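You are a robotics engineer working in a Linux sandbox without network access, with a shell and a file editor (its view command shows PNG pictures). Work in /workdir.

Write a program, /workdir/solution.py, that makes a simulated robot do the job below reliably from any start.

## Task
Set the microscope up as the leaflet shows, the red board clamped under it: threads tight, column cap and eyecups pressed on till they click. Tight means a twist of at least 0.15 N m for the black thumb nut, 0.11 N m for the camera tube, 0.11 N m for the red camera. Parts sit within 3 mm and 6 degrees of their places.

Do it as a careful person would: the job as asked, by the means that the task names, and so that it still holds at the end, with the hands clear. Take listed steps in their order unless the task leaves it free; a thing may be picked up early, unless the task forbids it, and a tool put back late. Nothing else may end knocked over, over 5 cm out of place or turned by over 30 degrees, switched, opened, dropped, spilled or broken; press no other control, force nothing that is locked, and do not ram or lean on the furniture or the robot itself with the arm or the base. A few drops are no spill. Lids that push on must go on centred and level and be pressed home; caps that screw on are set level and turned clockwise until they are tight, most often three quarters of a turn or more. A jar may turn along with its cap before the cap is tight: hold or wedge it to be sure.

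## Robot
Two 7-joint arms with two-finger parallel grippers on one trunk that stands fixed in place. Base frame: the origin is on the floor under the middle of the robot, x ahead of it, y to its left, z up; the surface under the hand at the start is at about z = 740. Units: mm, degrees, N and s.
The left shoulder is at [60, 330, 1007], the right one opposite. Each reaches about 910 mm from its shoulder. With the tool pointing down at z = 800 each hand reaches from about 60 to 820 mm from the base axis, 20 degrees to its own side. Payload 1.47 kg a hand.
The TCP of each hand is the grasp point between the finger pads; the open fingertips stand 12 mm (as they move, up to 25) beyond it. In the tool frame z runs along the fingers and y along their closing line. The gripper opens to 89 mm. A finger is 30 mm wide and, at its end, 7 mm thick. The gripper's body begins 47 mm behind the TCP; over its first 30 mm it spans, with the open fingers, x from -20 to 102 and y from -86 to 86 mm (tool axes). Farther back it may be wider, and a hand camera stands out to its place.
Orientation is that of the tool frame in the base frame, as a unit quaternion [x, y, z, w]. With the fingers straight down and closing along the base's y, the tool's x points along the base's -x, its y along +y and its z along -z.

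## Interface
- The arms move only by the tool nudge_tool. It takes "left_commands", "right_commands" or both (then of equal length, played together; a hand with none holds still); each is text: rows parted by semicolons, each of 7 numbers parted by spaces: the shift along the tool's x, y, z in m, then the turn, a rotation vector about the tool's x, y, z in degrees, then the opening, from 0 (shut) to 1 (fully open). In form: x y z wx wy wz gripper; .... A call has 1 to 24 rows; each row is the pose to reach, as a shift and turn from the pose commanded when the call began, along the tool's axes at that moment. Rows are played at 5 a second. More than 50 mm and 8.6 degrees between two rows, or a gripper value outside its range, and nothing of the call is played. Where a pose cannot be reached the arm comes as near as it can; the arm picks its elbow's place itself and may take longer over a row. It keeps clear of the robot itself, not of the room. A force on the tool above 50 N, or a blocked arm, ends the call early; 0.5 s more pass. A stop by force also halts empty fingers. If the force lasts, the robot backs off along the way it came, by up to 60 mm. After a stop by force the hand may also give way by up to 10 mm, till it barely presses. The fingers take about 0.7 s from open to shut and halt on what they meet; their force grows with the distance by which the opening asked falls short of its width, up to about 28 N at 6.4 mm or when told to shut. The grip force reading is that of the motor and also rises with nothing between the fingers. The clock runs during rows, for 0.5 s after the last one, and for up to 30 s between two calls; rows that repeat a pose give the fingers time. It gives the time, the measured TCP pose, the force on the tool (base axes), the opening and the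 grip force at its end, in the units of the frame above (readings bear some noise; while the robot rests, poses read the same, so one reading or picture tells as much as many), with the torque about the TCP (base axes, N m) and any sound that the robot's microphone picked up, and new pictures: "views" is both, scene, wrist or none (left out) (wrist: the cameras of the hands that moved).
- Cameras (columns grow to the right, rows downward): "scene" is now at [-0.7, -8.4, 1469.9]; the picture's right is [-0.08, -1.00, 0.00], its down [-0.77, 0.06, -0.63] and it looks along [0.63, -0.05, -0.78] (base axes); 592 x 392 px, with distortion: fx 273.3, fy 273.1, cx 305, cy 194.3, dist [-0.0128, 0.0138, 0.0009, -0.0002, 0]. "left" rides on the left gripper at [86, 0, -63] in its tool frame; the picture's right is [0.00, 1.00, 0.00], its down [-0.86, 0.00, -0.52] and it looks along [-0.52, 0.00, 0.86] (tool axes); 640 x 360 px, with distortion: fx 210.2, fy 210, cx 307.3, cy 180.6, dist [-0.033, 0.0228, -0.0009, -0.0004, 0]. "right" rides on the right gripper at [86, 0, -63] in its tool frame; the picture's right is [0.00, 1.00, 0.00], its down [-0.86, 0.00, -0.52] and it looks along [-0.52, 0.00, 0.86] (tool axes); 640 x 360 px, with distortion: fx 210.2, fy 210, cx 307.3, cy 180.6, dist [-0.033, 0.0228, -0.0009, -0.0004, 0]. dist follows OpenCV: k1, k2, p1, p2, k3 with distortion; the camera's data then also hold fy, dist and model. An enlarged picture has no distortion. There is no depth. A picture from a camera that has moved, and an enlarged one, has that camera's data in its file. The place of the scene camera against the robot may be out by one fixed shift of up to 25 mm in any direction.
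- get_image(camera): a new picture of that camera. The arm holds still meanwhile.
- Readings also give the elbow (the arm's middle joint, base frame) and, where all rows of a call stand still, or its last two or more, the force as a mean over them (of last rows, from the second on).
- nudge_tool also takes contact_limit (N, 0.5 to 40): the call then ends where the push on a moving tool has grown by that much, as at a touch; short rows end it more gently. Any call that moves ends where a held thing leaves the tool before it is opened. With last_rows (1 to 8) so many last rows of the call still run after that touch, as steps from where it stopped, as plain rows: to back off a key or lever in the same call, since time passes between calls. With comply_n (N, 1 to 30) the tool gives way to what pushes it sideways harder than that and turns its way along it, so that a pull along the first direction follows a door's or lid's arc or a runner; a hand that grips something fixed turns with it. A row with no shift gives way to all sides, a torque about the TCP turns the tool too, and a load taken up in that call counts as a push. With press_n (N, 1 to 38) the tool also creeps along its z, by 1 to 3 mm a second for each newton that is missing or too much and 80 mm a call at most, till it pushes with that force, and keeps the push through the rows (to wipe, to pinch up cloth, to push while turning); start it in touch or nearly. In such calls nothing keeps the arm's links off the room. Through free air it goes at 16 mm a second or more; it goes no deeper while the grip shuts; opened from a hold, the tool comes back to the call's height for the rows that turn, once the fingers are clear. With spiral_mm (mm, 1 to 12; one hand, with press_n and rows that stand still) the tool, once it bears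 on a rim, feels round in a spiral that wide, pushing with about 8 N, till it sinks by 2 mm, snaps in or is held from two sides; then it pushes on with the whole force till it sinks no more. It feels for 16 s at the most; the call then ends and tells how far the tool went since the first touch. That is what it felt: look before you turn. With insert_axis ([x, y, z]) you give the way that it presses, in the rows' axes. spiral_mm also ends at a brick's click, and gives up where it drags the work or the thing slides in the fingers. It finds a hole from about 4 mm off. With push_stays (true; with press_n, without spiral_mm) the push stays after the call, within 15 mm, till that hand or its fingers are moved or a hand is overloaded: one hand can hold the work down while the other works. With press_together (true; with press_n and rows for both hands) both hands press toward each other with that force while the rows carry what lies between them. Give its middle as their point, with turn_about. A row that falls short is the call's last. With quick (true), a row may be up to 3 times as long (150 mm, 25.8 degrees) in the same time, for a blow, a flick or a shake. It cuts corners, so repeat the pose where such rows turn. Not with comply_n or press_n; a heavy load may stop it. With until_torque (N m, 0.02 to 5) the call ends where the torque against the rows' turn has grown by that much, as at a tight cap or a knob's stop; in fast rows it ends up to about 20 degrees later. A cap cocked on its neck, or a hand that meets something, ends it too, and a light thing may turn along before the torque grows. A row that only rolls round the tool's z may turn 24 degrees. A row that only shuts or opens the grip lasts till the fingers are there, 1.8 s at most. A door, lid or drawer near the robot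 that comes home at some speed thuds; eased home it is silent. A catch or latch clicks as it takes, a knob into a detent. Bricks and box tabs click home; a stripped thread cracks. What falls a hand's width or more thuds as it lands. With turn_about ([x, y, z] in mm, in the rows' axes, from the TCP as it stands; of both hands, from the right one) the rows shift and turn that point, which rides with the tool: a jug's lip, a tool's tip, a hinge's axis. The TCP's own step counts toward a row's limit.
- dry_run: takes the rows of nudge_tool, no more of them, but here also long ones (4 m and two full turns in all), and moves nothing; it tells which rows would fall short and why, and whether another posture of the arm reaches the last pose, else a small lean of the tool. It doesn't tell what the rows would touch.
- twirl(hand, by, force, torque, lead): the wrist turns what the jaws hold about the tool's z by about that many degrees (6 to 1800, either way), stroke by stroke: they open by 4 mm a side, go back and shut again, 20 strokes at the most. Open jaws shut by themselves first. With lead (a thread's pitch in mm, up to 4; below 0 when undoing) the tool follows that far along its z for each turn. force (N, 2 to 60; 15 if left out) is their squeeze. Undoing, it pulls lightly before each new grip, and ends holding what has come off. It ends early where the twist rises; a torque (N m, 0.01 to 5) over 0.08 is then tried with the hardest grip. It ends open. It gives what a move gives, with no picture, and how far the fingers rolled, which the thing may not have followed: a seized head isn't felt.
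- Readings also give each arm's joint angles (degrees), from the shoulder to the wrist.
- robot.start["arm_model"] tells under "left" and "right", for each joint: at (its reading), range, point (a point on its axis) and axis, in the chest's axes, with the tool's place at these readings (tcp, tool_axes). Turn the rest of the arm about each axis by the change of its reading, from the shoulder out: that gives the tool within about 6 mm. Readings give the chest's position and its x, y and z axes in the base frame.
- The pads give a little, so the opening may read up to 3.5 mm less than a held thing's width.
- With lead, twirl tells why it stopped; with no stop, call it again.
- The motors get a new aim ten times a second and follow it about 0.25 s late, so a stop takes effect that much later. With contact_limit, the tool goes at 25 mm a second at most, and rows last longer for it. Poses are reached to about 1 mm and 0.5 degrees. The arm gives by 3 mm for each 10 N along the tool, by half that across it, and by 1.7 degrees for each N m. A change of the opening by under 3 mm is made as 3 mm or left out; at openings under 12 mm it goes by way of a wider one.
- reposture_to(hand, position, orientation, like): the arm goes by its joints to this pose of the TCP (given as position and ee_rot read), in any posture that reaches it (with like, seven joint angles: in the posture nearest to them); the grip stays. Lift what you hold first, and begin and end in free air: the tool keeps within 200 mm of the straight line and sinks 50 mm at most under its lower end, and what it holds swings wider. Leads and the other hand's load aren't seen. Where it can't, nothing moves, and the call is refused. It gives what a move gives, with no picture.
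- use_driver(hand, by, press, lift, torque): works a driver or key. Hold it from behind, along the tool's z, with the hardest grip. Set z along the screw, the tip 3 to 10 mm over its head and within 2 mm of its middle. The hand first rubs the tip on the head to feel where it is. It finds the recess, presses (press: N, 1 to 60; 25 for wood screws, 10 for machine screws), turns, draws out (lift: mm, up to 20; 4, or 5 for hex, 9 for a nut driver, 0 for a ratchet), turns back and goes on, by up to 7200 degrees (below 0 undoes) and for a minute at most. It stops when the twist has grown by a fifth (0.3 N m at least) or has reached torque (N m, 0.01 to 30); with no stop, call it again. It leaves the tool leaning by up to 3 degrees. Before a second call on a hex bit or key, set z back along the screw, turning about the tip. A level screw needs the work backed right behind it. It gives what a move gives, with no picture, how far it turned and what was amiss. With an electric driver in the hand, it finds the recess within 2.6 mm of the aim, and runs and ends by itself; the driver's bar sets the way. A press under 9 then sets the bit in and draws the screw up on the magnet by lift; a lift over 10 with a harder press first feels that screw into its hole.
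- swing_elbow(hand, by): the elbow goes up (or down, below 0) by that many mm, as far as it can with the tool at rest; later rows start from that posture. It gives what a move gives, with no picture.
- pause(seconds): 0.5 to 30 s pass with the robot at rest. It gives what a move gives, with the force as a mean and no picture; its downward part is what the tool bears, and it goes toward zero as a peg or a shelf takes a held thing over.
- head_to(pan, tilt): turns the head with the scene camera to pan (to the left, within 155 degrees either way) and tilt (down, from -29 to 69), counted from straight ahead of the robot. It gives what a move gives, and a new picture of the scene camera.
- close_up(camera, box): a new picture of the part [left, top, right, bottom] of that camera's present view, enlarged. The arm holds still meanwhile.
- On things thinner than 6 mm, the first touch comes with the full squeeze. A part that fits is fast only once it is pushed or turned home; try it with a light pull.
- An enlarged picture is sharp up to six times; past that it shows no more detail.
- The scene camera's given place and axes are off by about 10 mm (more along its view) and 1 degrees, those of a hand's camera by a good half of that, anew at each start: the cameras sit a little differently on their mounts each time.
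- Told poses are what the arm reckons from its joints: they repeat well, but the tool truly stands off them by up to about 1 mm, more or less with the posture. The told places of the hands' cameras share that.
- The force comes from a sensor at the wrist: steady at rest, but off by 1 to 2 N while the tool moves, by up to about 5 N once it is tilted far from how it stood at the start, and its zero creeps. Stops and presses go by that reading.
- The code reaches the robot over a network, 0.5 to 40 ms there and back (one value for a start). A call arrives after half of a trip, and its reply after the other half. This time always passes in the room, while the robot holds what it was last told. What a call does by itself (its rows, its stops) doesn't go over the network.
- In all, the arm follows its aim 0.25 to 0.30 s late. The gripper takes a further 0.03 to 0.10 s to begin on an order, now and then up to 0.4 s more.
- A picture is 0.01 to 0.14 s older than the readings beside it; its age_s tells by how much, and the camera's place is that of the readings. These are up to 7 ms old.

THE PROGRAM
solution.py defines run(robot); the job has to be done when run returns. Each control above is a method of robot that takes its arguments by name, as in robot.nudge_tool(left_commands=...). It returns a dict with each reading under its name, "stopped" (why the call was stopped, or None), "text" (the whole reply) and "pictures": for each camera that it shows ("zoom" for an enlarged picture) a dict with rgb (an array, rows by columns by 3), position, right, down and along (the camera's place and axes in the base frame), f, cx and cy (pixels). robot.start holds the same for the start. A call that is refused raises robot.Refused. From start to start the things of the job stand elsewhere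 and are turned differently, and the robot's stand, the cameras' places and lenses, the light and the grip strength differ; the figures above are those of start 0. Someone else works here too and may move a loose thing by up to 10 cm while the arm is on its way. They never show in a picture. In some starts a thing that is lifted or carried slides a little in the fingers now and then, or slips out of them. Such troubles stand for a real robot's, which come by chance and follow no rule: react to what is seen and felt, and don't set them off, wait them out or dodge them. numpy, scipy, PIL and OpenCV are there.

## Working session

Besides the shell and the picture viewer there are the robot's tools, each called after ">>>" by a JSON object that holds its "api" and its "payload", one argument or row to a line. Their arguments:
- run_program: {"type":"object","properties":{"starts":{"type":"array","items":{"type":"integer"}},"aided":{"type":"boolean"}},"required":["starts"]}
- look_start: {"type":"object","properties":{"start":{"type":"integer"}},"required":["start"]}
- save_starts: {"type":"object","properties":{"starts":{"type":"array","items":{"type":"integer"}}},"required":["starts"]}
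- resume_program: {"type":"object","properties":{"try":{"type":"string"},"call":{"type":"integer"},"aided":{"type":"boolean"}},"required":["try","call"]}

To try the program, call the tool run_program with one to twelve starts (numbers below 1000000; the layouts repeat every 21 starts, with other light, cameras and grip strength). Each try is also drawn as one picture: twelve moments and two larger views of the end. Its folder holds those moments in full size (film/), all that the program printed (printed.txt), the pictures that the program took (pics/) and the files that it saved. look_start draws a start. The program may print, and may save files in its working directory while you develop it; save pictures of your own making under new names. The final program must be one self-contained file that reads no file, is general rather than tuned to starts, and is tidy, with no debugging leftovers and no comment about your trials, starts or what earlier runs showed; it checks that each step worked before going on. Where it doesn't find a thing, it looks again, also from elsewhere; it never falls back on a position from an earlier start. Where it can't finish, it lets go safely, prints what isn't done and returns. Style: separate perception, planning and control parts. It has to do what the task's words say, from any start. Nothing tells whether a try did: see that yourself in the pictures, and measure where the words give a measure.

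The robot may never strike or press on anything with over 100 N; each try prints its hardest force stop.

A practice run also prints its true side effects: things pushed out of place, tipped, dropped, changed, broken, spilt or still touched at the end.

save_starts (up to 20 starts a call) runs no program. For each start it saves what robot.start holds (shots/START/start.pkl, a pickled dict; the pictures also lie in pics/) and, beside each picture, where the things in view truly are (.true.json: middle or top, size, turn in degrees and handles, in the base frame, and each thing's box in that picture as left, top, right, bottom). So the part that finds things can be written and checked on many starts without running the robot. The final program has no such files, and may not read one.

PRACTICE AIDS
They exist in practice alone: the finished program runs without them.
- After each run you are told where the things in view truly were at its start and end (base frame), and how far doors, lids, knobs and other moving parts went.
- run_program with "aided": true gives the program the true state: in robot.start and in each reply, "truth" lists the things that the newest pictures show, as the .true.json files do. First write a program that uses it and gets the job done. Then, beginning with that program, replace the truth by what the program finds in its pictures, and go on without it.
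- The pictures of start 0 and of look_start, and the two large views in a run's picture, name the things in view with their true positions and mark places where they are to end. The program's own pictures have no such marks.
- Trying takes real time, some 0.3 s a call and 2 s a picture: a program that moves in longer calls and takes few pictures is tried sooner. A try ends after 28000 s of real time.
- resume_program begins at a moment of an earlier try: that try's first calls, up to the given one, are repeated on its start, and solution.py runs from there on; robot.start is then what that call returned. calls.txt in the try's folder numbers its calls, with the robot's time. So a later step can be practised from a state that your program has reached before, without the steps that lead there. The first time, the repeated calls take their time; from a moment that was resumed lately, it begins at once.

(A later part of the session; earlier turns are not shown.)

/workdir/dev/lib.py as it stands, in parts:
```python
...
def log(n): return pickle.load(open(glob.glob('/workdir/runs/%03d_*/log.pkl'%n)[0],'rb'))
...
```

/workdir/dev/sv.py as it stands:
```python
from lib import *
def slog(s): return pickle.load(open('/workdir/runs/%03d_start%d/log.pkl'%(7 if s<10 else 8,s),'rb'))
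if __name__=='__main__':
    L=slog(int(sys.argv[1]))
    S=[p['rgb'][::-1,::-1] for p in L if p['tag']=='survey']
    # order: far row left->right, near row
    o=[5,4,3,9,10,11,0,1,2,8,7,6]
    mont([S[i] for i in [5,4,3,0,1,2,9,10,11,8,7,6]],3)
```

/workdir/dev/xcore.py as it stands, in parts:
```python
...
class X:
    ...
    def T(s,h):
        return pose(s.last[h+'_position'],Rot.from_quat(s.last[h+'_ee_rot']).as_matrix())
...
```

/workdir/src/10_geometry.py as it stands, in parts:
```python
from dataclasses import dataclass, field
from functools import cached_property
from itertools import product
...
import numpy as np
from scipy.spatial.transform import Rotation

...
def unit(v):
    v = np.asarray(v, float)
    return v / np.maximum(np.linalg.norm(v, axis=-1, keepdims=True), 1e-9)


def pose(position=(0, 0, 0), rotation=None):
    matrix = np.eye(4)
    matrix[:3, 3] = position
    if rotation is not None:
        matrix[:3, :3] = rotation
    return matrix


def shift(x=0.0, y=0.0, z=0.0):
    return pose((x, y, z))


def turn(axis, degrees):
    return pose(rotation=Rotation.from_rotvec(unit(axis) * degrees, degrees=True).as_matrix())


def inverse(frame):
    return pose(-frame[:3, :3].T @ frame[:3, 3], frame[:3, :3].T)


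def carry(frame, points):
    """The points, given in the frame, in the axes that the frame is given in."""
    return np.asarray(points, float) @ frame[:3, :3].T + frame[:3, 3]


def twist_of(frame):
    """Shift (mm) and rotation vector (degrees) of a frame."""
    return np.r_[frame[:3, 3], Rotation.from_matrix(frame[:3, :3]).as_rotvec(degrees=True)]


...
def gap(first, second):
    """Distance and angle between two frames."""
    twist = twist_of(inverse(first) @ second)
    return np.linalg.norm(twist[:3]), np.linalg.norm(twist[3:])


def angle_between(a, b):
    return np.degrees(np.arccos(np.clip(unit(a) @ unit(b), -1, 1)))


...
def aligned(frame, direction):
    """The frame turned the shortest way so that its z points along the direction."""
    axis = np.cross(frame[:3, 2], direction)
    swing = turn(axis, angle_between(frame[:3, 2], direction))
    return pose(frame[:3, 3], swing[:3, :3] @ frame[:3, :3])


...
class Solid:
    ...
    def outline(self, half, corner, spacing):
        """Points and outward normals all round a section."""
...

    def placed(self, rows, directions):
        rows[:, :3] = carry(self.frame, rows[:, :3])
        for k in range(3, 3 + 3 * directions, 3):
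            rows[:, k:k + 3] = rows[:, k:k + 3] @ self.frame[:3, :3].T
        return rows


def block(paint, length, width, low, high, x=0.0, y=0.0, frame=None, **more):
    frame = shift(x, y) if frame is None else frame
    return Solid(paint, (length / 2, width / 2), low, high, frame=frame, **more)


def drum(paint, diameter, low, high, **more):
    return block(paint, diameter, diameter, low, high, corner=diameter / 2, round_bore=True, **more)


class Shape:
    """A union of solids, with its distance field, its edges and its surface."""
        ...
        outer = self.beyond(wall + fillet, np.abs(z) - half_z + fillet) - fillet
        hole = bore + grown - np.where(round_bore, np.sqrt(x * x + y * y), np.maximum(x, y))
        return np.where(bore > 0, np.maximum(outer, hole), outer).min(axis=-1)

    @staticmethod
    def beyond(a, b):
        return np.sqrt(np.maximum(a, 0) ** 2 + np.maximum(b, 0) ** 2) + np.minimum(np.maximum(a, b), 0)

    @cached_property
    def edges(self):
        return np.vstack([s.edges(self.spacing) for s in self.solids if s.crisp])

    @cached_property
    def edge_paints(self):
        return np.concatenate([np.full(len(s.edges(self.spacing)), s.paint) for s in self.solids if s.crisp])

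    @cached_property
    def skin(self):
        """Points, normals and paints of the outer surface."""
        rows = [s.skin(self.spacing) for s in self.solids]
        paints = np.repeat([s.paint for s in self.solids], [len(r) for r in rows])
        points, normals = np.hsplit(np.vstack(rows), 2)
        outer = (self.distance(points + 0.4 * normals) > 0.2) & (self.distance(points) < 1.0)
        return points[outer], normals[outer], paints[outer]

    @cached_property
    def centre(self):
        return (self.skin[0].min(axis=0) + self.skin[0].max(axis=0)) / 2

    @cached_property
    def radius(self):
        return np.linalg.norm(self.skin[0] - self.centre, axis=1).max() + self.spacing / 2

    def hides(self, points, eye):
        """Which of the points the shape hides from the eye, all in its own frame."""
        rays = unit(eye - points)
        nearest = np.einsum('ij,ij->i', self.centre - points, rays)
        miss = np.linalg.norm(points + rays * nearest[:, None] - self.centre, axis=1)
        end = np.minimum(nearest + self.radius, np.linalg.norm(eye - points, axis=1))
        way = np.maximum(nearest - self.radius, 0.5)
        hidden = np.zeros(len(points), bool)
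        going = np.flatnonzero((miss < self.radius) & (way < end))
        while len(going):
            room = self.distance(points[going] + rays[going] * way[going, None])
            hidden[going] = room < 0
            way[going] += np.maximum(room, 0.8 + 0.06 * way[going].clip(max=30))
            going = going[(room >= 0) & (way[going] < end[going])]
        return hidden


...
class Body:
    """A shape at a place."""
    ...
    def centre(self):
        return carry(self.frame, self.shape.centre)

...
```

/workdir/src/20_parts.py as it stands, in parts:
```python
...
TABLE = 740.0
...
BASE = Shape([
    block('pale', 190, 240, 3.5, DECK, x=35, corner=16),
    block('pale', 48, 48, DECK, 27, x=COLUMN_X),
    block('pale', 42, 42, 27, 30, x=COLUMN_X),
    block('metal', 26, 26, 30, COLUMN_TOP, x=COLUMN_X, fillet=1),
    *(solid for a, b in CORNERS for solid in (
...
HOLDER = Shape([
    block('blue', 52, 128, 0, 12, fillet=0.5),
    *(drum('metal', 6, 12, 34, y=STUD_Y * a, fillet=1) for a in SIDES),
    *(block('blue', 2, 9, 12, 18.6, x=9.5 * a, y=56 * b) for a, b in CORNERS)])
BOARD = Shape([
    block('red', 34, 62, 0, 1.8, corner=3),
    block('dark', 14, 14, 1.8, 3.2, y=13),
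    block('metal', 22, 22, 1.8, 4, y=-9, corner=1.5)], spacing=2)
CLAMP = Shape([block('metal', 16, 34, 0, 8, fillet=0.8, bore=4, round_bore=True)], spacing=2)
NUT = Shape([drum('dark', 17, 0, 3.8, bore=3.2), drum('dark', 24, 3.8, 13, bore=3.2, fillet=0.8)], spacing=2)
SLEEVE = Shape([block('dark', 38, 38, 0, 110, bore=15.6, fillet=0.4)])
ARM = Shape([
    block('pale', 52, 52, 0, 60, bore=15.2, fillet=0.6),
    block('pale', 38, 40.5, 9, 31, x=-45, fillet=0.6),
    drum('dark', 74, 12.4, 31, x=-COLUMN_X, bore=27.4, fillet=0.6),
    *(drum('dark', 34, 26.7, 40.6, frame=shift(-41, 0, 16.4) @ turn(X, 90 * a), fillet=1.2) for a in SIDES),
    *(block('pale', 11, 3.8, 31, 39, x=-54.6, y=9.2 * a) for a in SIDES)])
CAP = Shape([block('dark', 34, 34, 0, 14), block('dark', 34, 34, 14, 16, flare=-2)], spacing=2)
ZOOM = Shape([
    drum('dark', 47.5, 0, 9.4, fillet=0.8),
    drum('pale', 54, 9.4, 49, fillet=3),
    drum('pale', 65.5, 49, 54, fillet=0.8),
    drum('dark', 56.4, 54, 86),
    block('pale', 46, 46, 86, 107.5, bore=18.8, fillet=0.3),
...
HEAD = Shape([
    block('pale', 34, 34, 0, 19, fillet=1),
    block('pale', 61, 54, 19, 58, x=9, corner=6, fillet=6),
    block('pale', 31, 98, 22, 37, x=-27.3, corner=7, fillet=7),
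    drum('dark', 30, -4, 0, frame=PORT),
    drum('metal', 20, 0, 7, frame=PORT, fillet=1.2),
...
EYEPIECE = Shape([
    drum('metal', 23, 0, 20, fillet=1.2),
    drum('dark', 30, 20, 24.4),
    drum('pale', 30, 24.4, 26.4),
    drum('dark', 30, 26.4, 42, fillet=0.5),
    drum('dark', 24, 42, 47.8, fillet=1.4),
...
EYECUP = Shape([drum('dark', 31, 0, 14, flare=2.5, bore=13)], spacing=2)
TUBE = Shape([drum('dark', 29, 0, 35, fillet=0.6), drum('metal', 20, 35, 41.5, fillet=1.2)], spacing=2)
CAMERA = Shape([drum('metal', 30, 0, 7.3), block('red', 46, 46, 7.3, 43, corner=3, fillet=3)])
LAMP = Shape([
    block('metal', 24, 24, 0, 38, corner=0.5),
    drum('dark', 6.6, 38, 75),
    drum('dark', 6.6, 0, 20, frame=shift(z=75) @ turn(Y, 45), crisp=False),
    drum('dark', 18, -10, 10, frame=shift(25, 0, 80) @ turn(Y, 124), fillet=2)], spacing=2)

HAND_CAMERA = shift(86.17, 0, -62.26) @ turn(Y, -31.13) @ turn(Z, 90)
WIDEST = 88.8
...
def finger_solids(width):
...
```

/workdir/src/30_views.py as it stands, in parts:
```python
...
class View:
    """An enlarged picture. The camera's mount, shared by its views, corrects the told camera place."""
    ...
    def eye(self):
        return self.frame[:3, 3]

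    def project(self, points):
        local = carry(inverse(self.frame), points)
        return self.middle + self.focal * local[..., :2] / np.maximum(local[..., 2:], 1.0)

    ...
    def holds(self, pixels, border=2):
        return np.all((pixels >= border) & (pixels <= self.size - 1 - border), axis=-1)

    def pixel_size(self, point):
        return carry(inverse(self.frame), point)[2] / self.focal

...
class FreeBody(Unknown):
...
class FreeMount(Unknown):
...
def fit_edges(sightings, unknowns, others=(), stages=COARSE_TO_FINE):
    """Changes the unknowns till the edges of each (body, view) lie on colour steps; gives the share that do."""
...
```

View /tmp/m.png

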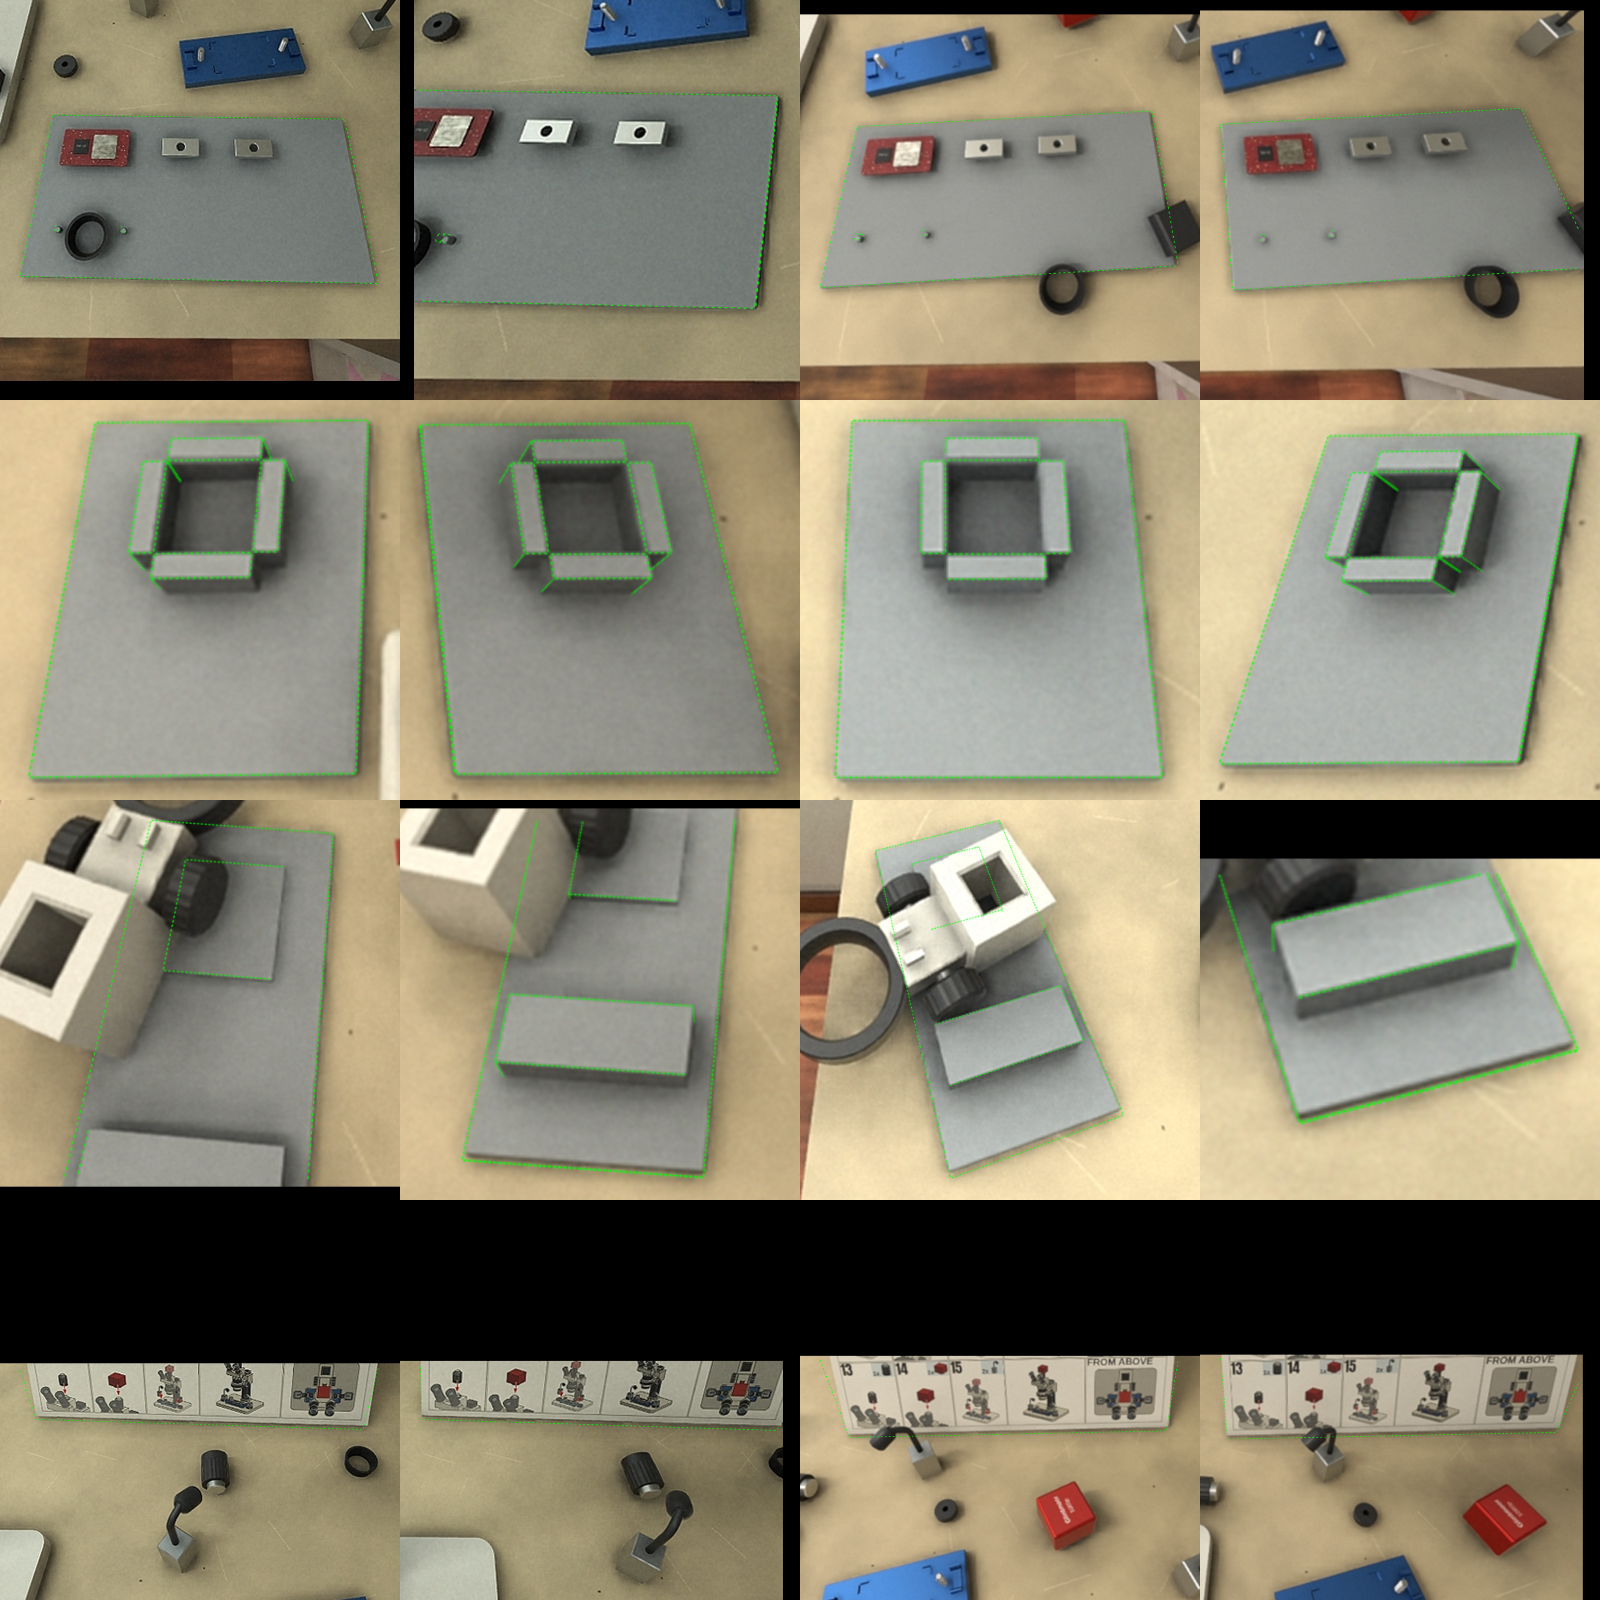

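```bash
cd /workdir; python3 - <<'E'
import re
s=open('src/20_parts.py').read()
s=s.replace("""HAND_CAMERA = shift""","""TRAY = Shape([block('grey', 137, 290, 0, 6), *(drum('grey', 5, 6, 15, x=-34, y=y) for y in (63, 119))], spacing=4)
NEST = Shape([
    block('grey', 128, 108, 0, 6),
    *(block('grey', 8.7, 35, 6, 23, frame=shift(22) @ turn(Z, side) @ shift(22)) for side in range(0, 360, 90))],
    spacing=4)
REST = Shape([block('grey', 190, 95, 0, 6), block('grey', 30, 77, 6, 19, x=-46)], spacing=4)
LEAFLET = Shape([block('print', 3, 414, 0, 315, frame=turn(Y, 16))], spacing=6)


@dataclass(eq=False)
class Kind:
    name: str
    shape: Shape
    symmetry: int = 1
    loose: bool = True

    ROUND = 24

    @property
    def turns(self):
        \"\"\"The turns about z that leave it looking the same.\"\"\"
        return [turn(Z, 360 * k / self.symmetry) for k in range(self.symmetry)]

    @cached_property
    def rests(self):
        \"\"\"Its stable attitudes on a level top, upright first, as frames under its centre.\"\"\"
        ups = [Z]
        for up in self.shape.stable_ups() if self.loose else ():
            if min(angle_between(carry(spin, up), other) for spin in self.turns for other in ups) > 15:
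                ups.append(up)
        tipped = [inverse(aligned(pose(), up)) for up in ups]
        lowest = [carry(tip, self.shape.hull)[:, 2].min() if self.loose else 0.0 for tip in tipped]
        return [shift(*-carry(tip, self.shape.centre)[:2], -low) @ tip for tip, low in zip(tipped, lowest)]

    def apart(self, first, second):
        \"\"\"Distance and angle between two of its places, whichever way it is turned.\"\"\"
        distance = np.linalg.norm(carry(first, self.shape.centre) - carry(second, self.shape.centre))
        if self.symmetry == self.ROUND:
            return distance, angle_between(first[:3, 2], second[:3, 2])
        return distance, min(gap(first @ spin, second)[1] for spin in self.turns)


class Thing(Body):
    def __init__(self, kind, frame):
        super().__init__(kind.shape, frame)
        self.kind = kind


KINDS = {kind.name: kind for kind in [
    Kind('base', BASE, loose=False), Kind('leaflet', LEAFLET, loose=False), Kind('tray', TRAY, loose=False),
    Kind('nest', NEST, loose=False), Kind('rest', REST, loose=False),
    Kind('holder', HOLDER, 2), Kind('board', BOARD), Kind('clamp', CLAMP, 2), Kind('nut', NUT, Kind.ROUND),
    Kind('sleeve', SLEEVE, 4), Kind('arm', ARM), Kind('cap', CAP, 4), Kind('zoom', ZOOM), Kind('head', HEAD),
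    Kind('eyepiece', EYEPIECE, Kind.ROUND), Kind('eyecup', EYECUP, Kind.ROUND), Kind('tube', TUBE, Kind.ROUND),
    Kind('camera', CAMERA, 4), Kind('lamp', LAMP)]}

HAND_CAMERA = shift""")
open('src/20_parts.py','w').write(s)
s=open('src/10_geometry.py').read()
s=s.replace("from scipy.spatial.transform import Rotation","from scipy.spatial import ConvexHull, cKDTree\nfrom scipy.spatial.transform import Rotation")
s=s.replace('''    def hides(self, points, eye):
        """Which of the points the shape hides''','''    @cached_property
    def hull(self):
        points = np.vstack([solid.corners() for solid in self.solids])
        return points[ConvexHull(points).vertices]

    def stable_ups(self):
        """The directions, in its own frame, that point up when it lies on a face of its hull."""
        grid = np.random.default_rng(0).uniform(self.hull.min(axis=0), self.hull.max(axis=0), (20000, 3))
        middle = grid[self.distance(grid) < 0].mean(axis=0)
        hull = ConvexHull(self.hull, qhull_options='QJ')
        for corners, out in zip(self.hull[hull.simplices], hull.equations[:, :3]):
            spans = np.cross(corners - middle, np.roll(corners, 1, axis=0) - middle) @ out
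            if spans.min() * spans.max() >= 0 and abs(spans.sum()) > 20:
                yield -out

    def hides(self, points, eye):
        """Which of the points the shape hides''')
s=s.replace('''    def placed(self, rows, directions):''','''    def corners(self):
        """Points whose convex hull is that of the solid."""
        ways = unit([(np.cos(angle), np.sin(angle), 0) for angle in np.radians(np.arange(7.5, 360, 15))])
        middles = np.sign(ways) * (*np.subtract(self.half, self.corner), 0)
        if not self.corner:
            ways = np.sign(ways)
        rims = [middles + ways * (self.corner + grown) + Z * level
                for level, grown in ((self.low, 0), (self.high, self.flare))]
        return carry(self.frame, np.unique(np.vstack(rims), axis=0))

    def placed(self, rows, directions):''')
open('src/10_geometry.py','w').write(s)
E
cat > src/40_search.py <<'E'
# =====================================================================================
# Perception: finding things by their paints
# =====================================================================================

# For each paint: how much a match counts, and its ranges of brightness, blueness and redness beside the table.
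PAINTS = {
    'table': (1.0, (-0.50, 0.60), (-0.10, 0.075), (-0.15, 0.15)),
    'dark': (1.0, (-9.00, -0.62), (-0.15, 0.60), (-0.25, 0.30)),
    'pale': (1.0, (-0.65, 1.00), (0.075, 0.28), (-0.15, 0.20)),
    'metal': (0.8, (-0.80, 1.00), (-0.10, 0.40), (-0.15, 0.20)),
    'grey': (1.0, (-0.70, 0.30), (0.26, 0.45), (-0.10, 0.20)),
    'glass': (1.0, (-0.90, 0.30), (0.36, 0.90), (-0.10, 0.25)),
    'red': (1.0, (-1.60, 0.40), (-1.50, 0.10), (0.35, 9.00)),
    'blue': (1.0, (-1.60, 0.50), (0.70, 9.00), (-0.50, 0.50)),
    'print': (0.8, (-9.00, 1.00), (0.075, 0.30), (-0.15, 0.20))}
PAINT_BLUR = (0.2, 0.06, 0.1)


def tones(rgb, table_colour):
    red, green, blue = np.moveaxis(np.log(rgb / table_colour + 0.05), -1, 0)
    brightness = (red + green + blue) / 3
    return brightness, blue - red - 0.1 * np.maximum(brightness, -0.3), red + blue - 2 * green


def table_colour_of(views):
    """The commonest colour of the table's level in the middle of the robot's reach."""
    grid = np.array(list(product(range(430, 830, 10), range(-500, 500, 10), [TABLE])))
    colours = []
    for view in views:
        pixels = view.project(grid)
        columns, rows = pixels[view.holds(pixels)].astype(int).T
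        colours.append(cv2.blur(view.rgb, (5, 5))[rows, columns])
    colours = np.vstack(colours).astype(float)
    warmth = np.log((colours[:, 0] + 5) / (colours[:, 2] + 5))
    bright = colours.mean(axis=1) > 0.75 * np.percentile(colours.mean(axis=1), 60)
    near = np.abs(warmth - np.percentile(warmth[bright], 75)) < 0.06
    return np.median(colours[bright & near], axis=0)


class Evidence:
    """How well each paint fits each pixel of a view, and how well what has been found explains it."""

    SHRINK = 2

    def __init__(self, view, table_colour, outline=None):
        self.view = view
        small = cv2.resize(view.rgb, tuple(view.size // self.SHRINK), interpolation=cv2.INTER_AREA)
        measured = tones(cv2.GaussianBlur(small.astype(np.float32), (0, 0), 0.5), table_colour)
        self.fits = np.array([
            worth * np.prod([np.clip(np.minimum(tone - low, high - tone) / blur + 0.5, 0, 1)
                             for tone, (low, high), blur in zip(measured, ranges, PAINT_BLUR)], axis=0)
            for worth, *ranges in PAINTS.values()], np.float32)
        self.explained = np.maximum(self.fit('table'), 0.3)
        self.depth = np.full(self.explained.shape, np.inf, np.float32)
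        self.depth[[0, -1]] = self.depth[:, [0, -1]] = 0
        if outline is not None:
            self.explained[~self.patch(outline)] = 1.0
        for body in view.cover:
            self.explain(body)

    def fit(self, paint):
        return self.fits[list(PAINTS).index(paint)]

    def patch(self, points):
        """The pixels inside the convex hull of the points."""
        mask = np.zeros(self.explained.shape, np.uint8)
        pixels = (self.view.project(points) + 0.5) / self.SHRINK - 0.5
        hull = cv2.convexHull(np.round(pixels.clip(-2e4, 2e4) * 4).astype(np.int32))
        return cv2.fillConvexPoly(mask, hull, 1, shift=2) > 0

    def explain(self, body):
        """Enters a body that has been found, so that nothing else is seen in it or behind it."""
        for solid in body.shape.solids:
            corners = carry(body.frame, solid.corners())
            depths = carry(inverse(self.view.frame), corners)[:, 2]
            if depths.max() < 10:
                continue
            inside = self.patch(corners)
            around = cv2.dilate(inside.astype(np.uint8), np.ones((5, 5), np.uint8)) > 0
            fit = np.ones_like(self.explained) if solid.paint == 'print' else self.fit(solid.paint)
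            self.explained[around] = np.maximum(self.explained, fit)[around]
            if not solid.bore or solid.high - solid.low > 2 * solid.bore:
                self.depth[inside] = np.minimum(self.depth[inside], depths.max())

    def gains(self, probe, frames):
        """Area (mm2) by which the probe at each frame explains more of the view, and its area in view."""
        gain, area = np.zeros((2, len(frames)))
        view, (height, width) = self.view, self.explained.shape
        into = inverse(view.frame)
        centres = frames[:, :3, :3] @ probe.centre + frames[:, :3, 3]
        depths = carry(into, centres)[:, 2]
        border = -0.7 * probe.radius * view.focal / np.maximum(depths, 1)[:, None]
        shown = np.flatnonzero(view.holds(view.project(centres), border) & (depths > 20))
        lens = np.array([[view.focal, 0, view.middle[0] + 0.5], [0, view.focal, view.middle[1] + 0.5], [0, 0, 1]])
        lens[:2] /= self.SHRINK
        for chunk in np.array_split(shown, len(shown) * len(probe.paints) // 100000 + 1):
            column, row, depth = ((lens @ into[:3] @ frames[chunk]).astype(np.float32) @ probe.points).swapaxes(0, 1)
            depth = np.maximum(depth, 1)
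            pixel = ((row / depth).clip(0, height - 1).astype(np.int32) * width
                     + (column / depth).clip(0, width - 1).astype(np.int32))
            sight = np.einsum('nij,ni->nj', frames[chunk, :3, :3], view.eye - centres[chunk])
            weight = probe.weights[(sight @ Probe.SIGHTS.T).argmax(axis=1)] * (depth < self.depth.take(pixel))
            better = self.fits.take(pixel + probe.paints * (height * width)) - self.explained.take(pixel)
            gain[chunk], area[chunk] = np.sum(weight * better, axis=1), weight.sum(axis=1)
        return gain, area


class Probe:
    """A sample of a shape's surface, with the area that each point shows toward each side."""

    SIGHTS = unit([(np.cos(2.4 * k) * np.sqrt(1 - z * z), np.sin(2.4 * k) * np.sqrt(1 - z * z), z)
                   for k, z in enumerate(np.linspace(-0.99, 0.99, 120))])

    def __init__(self, shape, count):
        points, normals, paints = shape.skin
        names, totals = np.unique(paints, return_counts=True)
        quotas = np.minimum(np.ceil(count * np.sqrt(totals) / np.sqrt(totals).sum()), totals).astype(int)
        chosen = np.concatenate([self.spread(np.flatnonzero(paints == name), points + 3 * normals, quota)
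                                 for name, quota in zip(names, quotas)])
        points, normals = points[chosen], normals[chosen]
        areas = np.repeat(totals / quotas, quotas) * shape.spacing ** 2
        facing = (self.SIGHTS @ normals.T).clip(min=0)
        for sight, row in zip(self.SIGHTS, facing):
            row[row > 0] *= ~shape.hides((points + 0.5 * normals)[row > 0], shape.centre + 1e4 * sight)
        self.weights = (facing * areas).astype(np.float32)
        self.points = np.c_[points, np.ones(len(points))].T.astype(np.float32)
        self.paints = np.array([list(PAINTS).index(paint) for paint in paints[chosen]], np.int32)
        self.centre, self.radius = shape.centre, shape.radius

    @staticmethod
    def spread(indices, points, count):
        """Some of the indices whose points lie far apart."""
        chosen, distance = [], np.full(len(indices), np.inf)
        for _ in range(count):
            chosen.append(indices[distance.argmax()])
            distance = np.minimum(distance, np.linalg.norm(points[indices] - points[chosen[-1]], axis=1))
        return chosen

    def score(self, frames, evidence):
        """For each frame: the area newly explained in a typical view, and its share of the area shown."""
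        gain, area = np.sum([item.gains(self, frames) for item in evidence], axis=0)
        whole = self.weights.sum(axis=1).mean()
        share = gain / (area + 0.5 * whole)
        return share * whole, share


probe_of = lru_cache(maxsize=None)(Probe)


def climb(shape, frame, evidence, spread, axes=np.eye(3), settle=None):
    """The frame, searched round the given one within the spread, at which the shape explains most."""
    probe, chance = probe_of(shape, 400), np.random.default_rng(0)
    spread = np.array(spread, float)
    for _ in range(8):
        twists = chance.normal(size=(90, 6)) * spread
        twists[0] = 0
        frames = np.tile(frame, (len(twists), 1, 1))
        frames[:, :3, :3] = Rotation.from_rotvec(twists[:, 3:] @ axes.T, degrees=True).as_matrix() @ frame[:3, :3]
        frames[:, :3, 3] = carry(frame, shape.centre) + twists[:, :3] @ axes.T - frames[:, :3, :3] @ shape.centre
        if settle:
            lowest = (frames[:, 2, :3] @ shape.hull.T).min(axis=1) + frames[:, 2, 3]
            frames[:, 2, 3] += lowest.clip(*settle) - lowest
        frame = frames[probe.score(frames, evidence)[0].argmax()]
        spread *= 0.75
    return frame


def sweep(kind, evidence, outline):
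    """A few distinct places inside the outline at which a thing of this kind may rest."""
    step = np.clip(kind.shape.radius / 5, 5, 14)
    low, high = outline.min(axis=0), outline.max(axis=0)
    spots = np.array(list(product(np.arange(low[0], high[0], step), np.arange(low[1], high[1], step), [TABLE + 3])))
    frames, scores = [], []
    for rest in kind.rests:
        span = 360 / kind.symmetry if abs(rest[2, 2]) > 0.99 else 360
        yaws = np.arange(0, span, 15) if kind.loose else np.arange(-30, 31, 6)
        tried = np.tile(turn(Z, np.median(yaws)) @ rest, (len(spots), 1, 1))
        tried[:, :3, 3] += spots
        rough = probe_of(kind.shape, 50).score(tried, evidence)[0]
        likely = spots[np.argsort(np.where(rough == 0, np.inf, -rough))[:150]]
        tried = np.array([turn(Z, yaw) @ rest for yaw in yaws]).repeat(len(likely), axis=0)
        tried[:, :3, 3] += np.tile(likely, (len(yaws), 1))
        frames.append(tried)
        scores.append(probe_of(kind.shape, 150).score(tried, evidence)[0])
    frames, scores = np.concatenate(frames), np.concatenate(scores)
    centres = frames[:, :3, :3] @ kind.shape.centre + frames[:, :3, 3]
    turns = np.array(kind.turns)[:, :3, :3]
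    chosen, floor = [], scores.max() - 0.6 * abs(scores.max())
    while len(chosen) < 6 and scores.max() >= floor:
        best = scores.argmax()
        chosen.append(frames[best])
        alike = np.einsum('nij,kij->nk', frames[:, :3, :3], frames[best, :3, :3] @ turns).max(axis=1) > 2.5
        scores[alike & (np.linalg.norm(centres - centres[best], axis=1) < 3 * step)] = -np.inf
    return chosen


@dataclass
class Guess:
    thing: Thing
    gain: float = 0.0
    share: float = 0.0
    support: float = 0.0

    def weigh(self, evidence):
        (self.gain,), (self.share,) = probe_of(self.thing.shape, 400).score(self.thing.frame[None], evidence)
        return self

    @property
    def merit(self):
        return self.gain * self.support


def views_of(body, evidence, most=4):
    """The views that show the body largest and nearest to their middle."""
    def worth(view):
        off = np.abs(view.project(body.centre) / view.size - 0.5).max()
        return (1.2 - off) / view.pixel_size(body.centre)
    views = [item.view for item in evidence if item.gains(probe_of(body.shape, 50), body.frame[None])[1][0] > 0]
    return sorted(views, key=worth, reverse=True)[:most]


def best_guess(kind, evidence, outline, others):
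    spread = (4, 4, 4, 9, 9, 9) if kind.loose else (9, 9, 0, 0, 0, 4)
    settle = (TABLE, TABLE + 15) if kind.loose else (TABLE + kind.shape.hull[:, 2].min(),) * 2
    guesses = [Guess(Thing(kind, climb(kind.shape, frame, evidence, spread, settle=settle))).weigh(evidence)
               for frame in sweep(kind, evidence, outline)]
    guesses.sort(key=lambda guess: -guess.gain)
    guesses = [guess for guess in guesses[:4] if guess.gain >= 0.8 * guesses[0].gain] or guesses[:1]
    for guess in guesses:
        thing = guess.thing
        free = FreeBody([thing], (3, 3, 3, 6, 6, 8) if kind.loose else (8, 8, 0.5, 0.1, 0.1, 4))
        guess.support = fit_edges([(thing, view) for view in views_of(thing, evidence)], [free], others,
                                  COARSE_TO_FINE[kind.loose:])
        guess.weigh(evidence)
    return max(guesses, key=lambda guess: guess.merit)


def find_things(kinds, evidence, outline, known=()):
    """Finds one thing for each of the kinds where it can, those that explain most first."""
    wanted, found = list(kinds), []
    guesses = {kind: best_guess(kind, evidence, outline, known) for kind in dict.fromkeys(wanted)}
    while wanted:
        kind = max(wanted, key=lambda kind: guesses[kind].merit)
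        guess, promised = guesses[kind], guesses[kind].gain
        if guess.weigh(evidence).gain < promised - 0.25 * abs(promised):
            guesses[kind] = best_guess(kind, evidence, outline, [*known, *(item.thing for item in found)])
            continue
        wanted.remove(kind)
        if guess.share > 0.05:
            found.append(Guess(**vars(guess)))
            for item in evidence:
                item.explain(guess.thing)
    return found


def table_outline(evidence):
    """Points all round the part of the table that the views show."""
    xs, ys = np.arange(250, 1200, 5.0), np.arange(-1000, 1000, 5.0)
    grid = np.stack(np.broadcast_arrays(xs[:, None], ys, TABLE), axis=-1)
    seen = np.zeros(grid.shape[:2], np.uint8)
    for item in evidence:
        pixels = (item.view.project(grid) / item.SHRINK).astype(np.float32)
        seen |= cv2.remap(item.fit('table'), pixels, None, cv2.INTER_NEAREST) > 0.8
    seen = cv2.morphologyEx(seen, cv2.MORPH_OPEN, np.ones((5, 5), np.uint8))
    _, labels = cv2.connectedComponents(cv2.morphologyEx(seen, cv2.MORPH_CLOSE, np.ones((3, 3), np.uint8)))
    top = grid[labels == np.bincount(labels[seen > 0]).argmax()]
    return top[ConvexHull(top[:, :2]).vertices]
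E
sed -i 's/^from functools import cached_property/from functools import cached_property, lru_cache/' src/10_geometry.py
cat > dev/c1.py <<'E'
from sv import *
FING=Shape(finger_solids(88.75),2.)
def calib(L,cam,verbose=False):
    mount=pose(); views=[View(p,mount) for p in L if p['tag']=='finger' and p['cam']==cam]
    col=table_colour_of([View(p,mount) for p in L if p['tag']=='survey' and p['cam']==cam])
    nominal=views[0].told@inverse(HAND_CAMERA)
    seen=climb(FING,nominal,[Evidence(v,col) for v in views],(5,5,5,0,0,0))
    mount[:]=inverse(views[0].told)@nominal@inverse(seen)@views[0].told
    m0=twist_of(mount)
    b=Body(FING,nominal)
    q=fit_edges([(b,v) for v in views],[FreeMount(mount)],stages=((3,1.2),(2,.6),(1.2,.3),(.8,.15),(.6,.1)))
    if verbose: print(cam,m0[:3],twist_of(mount),'%.2f'%q,col)
    return mount,col
if __name__=='__main__':
    M={};C={}
    for s in range(20):
        L=slog(s)
        for cam in('left','right'): M[s,cam],C[s,cam]=calib(L,cam,True)
    pickle.dump(M,open('MF.pkl','wb')); pickle.dump(C,open('CF.pkl','wb'))
E
cd dev; time python3 c1.py | awk 'NR<=40' | cut -c1-110
```

```text
left [-1.45  1.46 -3.  ] [-1.43  2.28 -1.01 -0.    0.35  0.45] 0.39 [170. 157. 125.]
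right [ 3.77 -4.27 11.31] [ 4.92 -3.21 12.89  0.06 -0.26 -0.29] 0.69 [147. 133. 102.]
left [ 1.39 -4.51 -2.13] [ 3.15 -3.15 -0.19  0.23 -0.21  0.07] 0.64 [187. 166. 126.]
right [ 5.21  7.66 -5.02] [ 5.31  7.69 -4.02 -0.12 -0.04  0.23] 0.18 [153. 144. 110.]
left [-4.6   1.39  2.17] [-3.05  2.2   4.06  0.05 -0.35 -0.19] 0.62 [217. 189. 146.]
right [-4.42 -8.52 -7.32] [-2.61 -7.77 -5.04  0.04 -0.26  0.25] 0.24 [197. 171. 134.]
left [ 3.99 -0.49 11.56] [ 3.95 -0.   11.93  0.05 -0.34 -0.33] 0.39 [204. 185. 144.]
right [-2.39  5.17  5.86] [-0.86  5.95  7.54  0.21 -0.17  0.  ] 0.59 [176. 162. 126.]
left [  8.18   0.28 -15.29] [  6.63   0.41 -13.64  -0.14  -0.1   -0.28] 0.47 [185. 168. 139.]
right [-3.22  6.4   1.06] [-2.79  6.24  1.23 -0.08 -0.11 -0.28] 0.20 [171. 156. 122.]
left [-11.41  -2.66   0.1 ] [-10.32  -1.56   2.31   0.13  -0.13   0.05] 0.31 [157. 141. 112.]
right [ 0.22 -2.48 -5.45] [ 0.7  -1.38 -4.16  0.06  0.38 -0.01] 0.56 [155. 141. 112.]
left [ 5.96 -1.35  3.38] [ 6.58 -0.08  5.31  0.02 -0.06 -0.18] 0.32 [212. 189. 153.]
right [-4.11 -2.22 -4.69] [-4.2  -3.76 -5.37 -0.02  0.11  0.16] 0.23 [149. 140. 115.]
left [-6.39  6.53 13.02] [-5.32  7.18 14.9  -0.04  0.03 -0.19] 0.80 [175. 157. 125.]
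right [-0.58 -2.25 -8.63] [-0.28 -1.42 -5.45 -0.15  0.17 -0.15] 0.59 [189. 165. 133.]
left [ 5.21 -0.69  3.16] [ 6.72 -0.43  3.8  -0.01 -0.18  0.08] 0.73 [180. 156. 123.]
right [ 5.46 -0.3  -5.57] [ 4.86 -0.64 -5.29  0.06  0.04 -0.2 ] 0.22 [169. 150. 117.]
left [  4.68  -0.71 -10.86] [ 4.1  -1.6  -9.9  -0.02  0.12 -0.09] 0.28 [222. 195. 160.]
right [  5.86  -1.72 -12.34] [  5.32  -2.91 -11.07  -0.07   0.02  -0.07] 0.24 [175. 169. 143.]
left [-6.86  5.45 -2.97] [-6.95  2.06 -0.67 -0.04 -0.17  0.37] 0.17 [173. 154. 127.]
right [-0.16  2.97 -6.56] [ 0.57  3.26 -6.85 -0.12 -0.53 -0.32] 0.20 [127. 115.  93.]
left [ 3.71  3.87 -4.41] [ 3.42  2.58 -3.86  0.02 -0.12 -0.37] 0.27 [176. 146. 107.]
right [2.57 0.99 0.34] [ 3.48  2.01  1.14 -0.04  0.24  0.86] 0.61 [157. 134.  99.]
left [-0.52  0.1   1.01] [0.16 1.09 3.01 0.04 0.13 0.22] 0.50 [219. 200. 159.]
right [ 0.37  4.42 -9.37] [  0.83   3.29 -10.24   0.03  -0.22  -0.13] 0.16 [178. 159. 121.]
left [-0.23 -0.92  3.91] [0.18 0.49 6.67 0.02 0.11 0.26] 0.68 [167.  142.5 106. ]
right [ 2.03 -1.61 -0.4 ] [ 1.81 -0.91  2.22 -0.12  0.36  0.15] 0.58 [138. 123.  96.]
left [-1.75 -3.87  6.74] [-1.45 -1.36  8.82 -0.13  0.09 -0.1 ] 0.33 [188. 168. 129.]
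right [-5.46 -1.63 -1.64] [-4.9  -0.82  0.01  0.08  0.03  0.21] 0.24 [169. 151. 112.]
left [  3.98  -3.28 -17.6 ] [  4.11  -2.69 -17.04   0.09  -0.25  -0.09] 0.22 [167. 146. 109.]
right [-6.45  0.4  -0.19] [-6.2   1.18  1.26 -0.03  0.13 -0.31] 0.56 [158. 139. 103.]
left [-0.42  5.64 -2.8 ] [-0.77  5.75 -1.79  0.05  0.04 -0.21] 0.27 [200. 176. 143.]
right [-5.7   2.66  2.03] [-4.78  3.31  3.44  0.02  0.17 -0.01] 0.63 [164. 148. 119.]
left [-5.51 -3.93 -7.01] [-4.16 -3.45 -4.43 -0.18 -0.15  0.01] 0.28 [163. 146. 115.]
right [  7.39  -2.76 -12.5 ] [  6.92  -4.01 -11.18  -0.08  -0.09  -0.32] 0.24 [161. 142. 111.]
left [  4.55  -1.74 -13.31] [  2.82   0.11 -10.56   0.31   0.42   0.42] 0.57 [181. 164. 133.]
right [ -3.6    4.28 -10.82] [-4.02  4.29 -8.32 -0.14 -0.17  0.56] 0.45 [198. 180. 146.]
left [-8.8   2.64 -1.89] [-8.9   2.95 -0.22  0.03  0.28  0.25] 0.21 [166. 145. 111.]
right [ -4.76  -7.15 -19.18] [ -5.36  -6.85 -17.97   0.09   0.14   0.27] 0.23 [152. 135. 105.]
real	0m4.626s
user	0m3.401s
sys	0m0.625s
```

```bash
cd /workdir; python3 - <<'E'
s=open('src/40_search.py').read()
a=s.index('def climb('); b=s.index('def sweep(')
s=s[:a]+'''def climb(shape, frame, evidence, spread, axes=np.eye(3), settle=None):
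    """The frame, searched round the given one within the spread, at which the shape explains most pixels."""
    probe, chance = probe_of(shape, 400), np.random.default_rng(0)
    middle, scatter = np.zeros(6), np.diag(np.array(spread, float))
    evidence = [item for item in evidence if item.gains(probe, frame[None])[1][0] > 0]
    for _ in range(10):
        steps = chance.normal(size=(80, len(scatter))) @ scatter
        twists = middle + steps * (np.arange(80) > 0)[:, None]
        frames = np.tile(frame, (len(twists), 1, 1))
        frames[:, :3, :3] = Rotation.from_rotvec(twists[:, 3:] @ axes.T, degrees=True).as_matrix() @ frame[:3, :3]
        centres = carry(frame, shape.centre) + twists[:, :3] @ axes.T
        frames[:, :3, 3] = centres - frames[:, :3, :3] @ shape.centre
        if settle:
            lowest = (frames[:, 2, :3] @ shape.hull.T).min(axis=1) + frames[:, 2, 3]
            frames[:, 2, 3] += lowest.clip(*settle) - lowest
        pixels = np.zeros(len(frames))
        for item in evidence:
            pixels += item.gains(probe, frames)[0] / item.view.pixel_size(centres) ** 2
        best = np.argsort(-pixels)[:12]
        scatter = np.vstack([0.5 * np.linalg.qr(scatter, mode='r'), (twists[best] - middle) / 4])
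        middle = twists[best[:6]].mean(axis=0)
    return frames[best[0]]


'''+s[b:]
open('src/40_search.py','w').write(s)
s=open('src/30_views.py').read()
s=s.replace("return carry(inverse(self.frame), point)[2] / self.focal","return carry(inverse(self.frame), point)[..., 2] / self.focal")
open('src/30_views.py','w').write(s)
E
cd dev; time python3 c1.py | awk 'NR<=40' | cut -c1-80 | paste - - | tr -s ' '
```

```text
left [-1.47 1.3 2.83] [-0.82 2.93 -0.82 0.13 0.04 0.16] 0.30 [170. 157. 1	right [ 8.55 -9.37 17.02] [ 7.17 -7.58 12.92 -0.01 -0. -0.33] 0.19 [147. 133. 
left [ 2.45 -3.58 0.16] [ 3.15 -3.15 -0.19 0.23 -0.21 0.07] 0.64 [187. 166. 1	right [3.71 8.32 0.95] [ 2.97 8.01 -0.9 -0.28 0.35 -0. ] 0.49 [153. 144. 110
left [-3.76 2.06 4.94] [-3.05 2.2 4.07 0.05 -0.35 -0.19] 0.63 [217. 189. 1	right [-0.85 -5.89 2.82] [ 0.31 -5.3 -0.21 0.46 -0.59 0.01] 0.61 [197. 171. 
left [ 8.91 -5.61 19.24] [ 7.31 -4.36 16.63 0.08 -0.03 -0.58] 0.38 [204. 185. 1	right [-1.31 5.53 9.99] [-0.86 5.95 7.54 0.21 -0.17 0. ] 0.60 [176. 162. 
left [ 8.07 0.98 -15.55] [ 6.63 0.41 -13.64 -0.14 -0.1 -0.28] 0.47 [18	right [-4.45 5.63 9.41] [-4.44 7.31 4.92 0.18 -0.1 -0.22] 0.53 [171. 156. 
left [-7.99 -0.78 9.76] [-7.45 -0.11 7.18 0.3 -0.14 0.04] 0.70 [157. 141. 1	right [ 1.25 -1.66 -1.62] [ 0.7 -1.38 -4.16 0.06 0.37 -0.01] 0.56 [155. 141. 
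left [10.58 -3.6 16.34] [ 9.92 -1.9 11.28 0.06 -0.06 -0.45] 0.37 [212. 189. 1	right [-1.39 -0.86 0.52] [-1.67 -2.44 0.78 0.01 0.29 0.17] 0.58 [149. 140. 
left [-5.39 7.06 15.58] [-5.32 7.18 14.9 -0.04 0.03 -0.19] 0.80 [175. 157. 1	right [ 0.29 -1.62 -1.73] [-0.27 -1.42 -5.45 -0.15 0.17 -0.15] 0.59 [189. 165. 
left [10.89 -5.18 13.41] [10.28 -5.51 9.27 0.06 0.01 -0.15] 0.21 [180. 156. 1	right [ 3.47 -0.36 0.36] [ 3.03 0.77 -2.85 0.4 0.33 -0.06] 0.55 [169. 150. 
left [ 1.52 -1.55 -0.29] [ 1.78 0.02 -4.68 0.13 0.15 0.18] 0.58 [222. 195. 1	right [ 4.56 -0.68 -9.21] [ 3.96 -1.43 -8.6 0.16 0.2 0.35] 0.51 [175. 169. 
left [-5.1 -1.79 14.62] [-5.46 -1.31 12.17 0.07 0.17 -0.37] 0.62 [173. 154. 1	right [-1.13 5.55 -3.44] [-1.67 3.81 -3.67 -0.27 -0.19 -0.66] 0.49 [127. 115. 
left [0.89 2.64 4.8 ] [ 0.89 3.96 1.25 0.24 -0.1 -0.4 ] 0.53 [176. 146. 107.	right [2.83 1.58 3.96] [ 3.48 2.01 1.14 -0.04 0.24 0.86] 0.61 [157. 134. 99
left [-0.08 1.43 4.05] [0.15 1.09 3.01 0.03 0.14 0.22] 0.50 [219. 200. 159.]	right [-1.09 5.48 -5.64] [-1.15 5.06 -5.9 -0. 0.08 0.71] 0.42 [178. 159. 
left [-0.28 0.44 8.3 ] [0.18 0.49 6.67 0.02 0.11 0.26] 0.68 [167. 142.5 106. 	right [ 2.08 -0.7 4.28] [ 1.81 -0.91 2.22 -0.12 0.36 0.15] 0.58 [138. 123. 
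left [ 1.17 -0.83 16.37] [ 0.51 -0.17 13.49 -0.13 0.28 -0.25] 0.75 [188. 168. 1	right [-2.6 0.66 6.26] [-2.63 0.37 5.36 0.18 0.26 0.21] 0.60 [169. 151. 
left [ 2.7 -1.67 -13.43] [ 3.05 -1.61 -14. 0.21 -0.32 0.16] 0.47 [16	right [-5.81 1.23 2.8 ] [-6.2 1.18 1.26 -0.03 0.13 -0.31] 0.56 [158. 139. 
left [-2.7 4.97 7.85] [-3. 7.05 3. 0.25 0.14 0.02] 0.63 [200. 176. 1	right [-4.25 3.03 6.31] [-4.78 3.31 3.44 0.02 0.17 -0.01] 0.63 [164. 148. 
left [-2.09 -1.74 2.57] [-1.56 -1.48 0.5 0.07 -0.32 -0.29] 0.59 [163. 146. 1	right [ 4.2 -2.51 -2.76] [ 4.52 -2.29 -5.84 0.01 -0.07 -0.05] 0.54 [161. 142. 
left [ 3.71 2.24 -13.7 ] [ 2.85 1.27 -12.72 0.21 0.31 0.26] 0.38 [18	right [-3.98 4.97 -9.63] [-4.01 4.28 -8.3 -0.14 -0.17 0.57] 0.45 [198. 180. 
left [-5.32 3.82 6.25] [-6.19 3.49 5.99 -0.1 0.63 0.5 ] 0.57 [166. 145. 1	right [-3.19 -5.48 -7.49] [-3.35 -5.17 -8.9 0.13 0.27 0.25] 0.31 [152. 135. 
real	0m4.695s
user	0m3.770s
sys	0m0.437s
```

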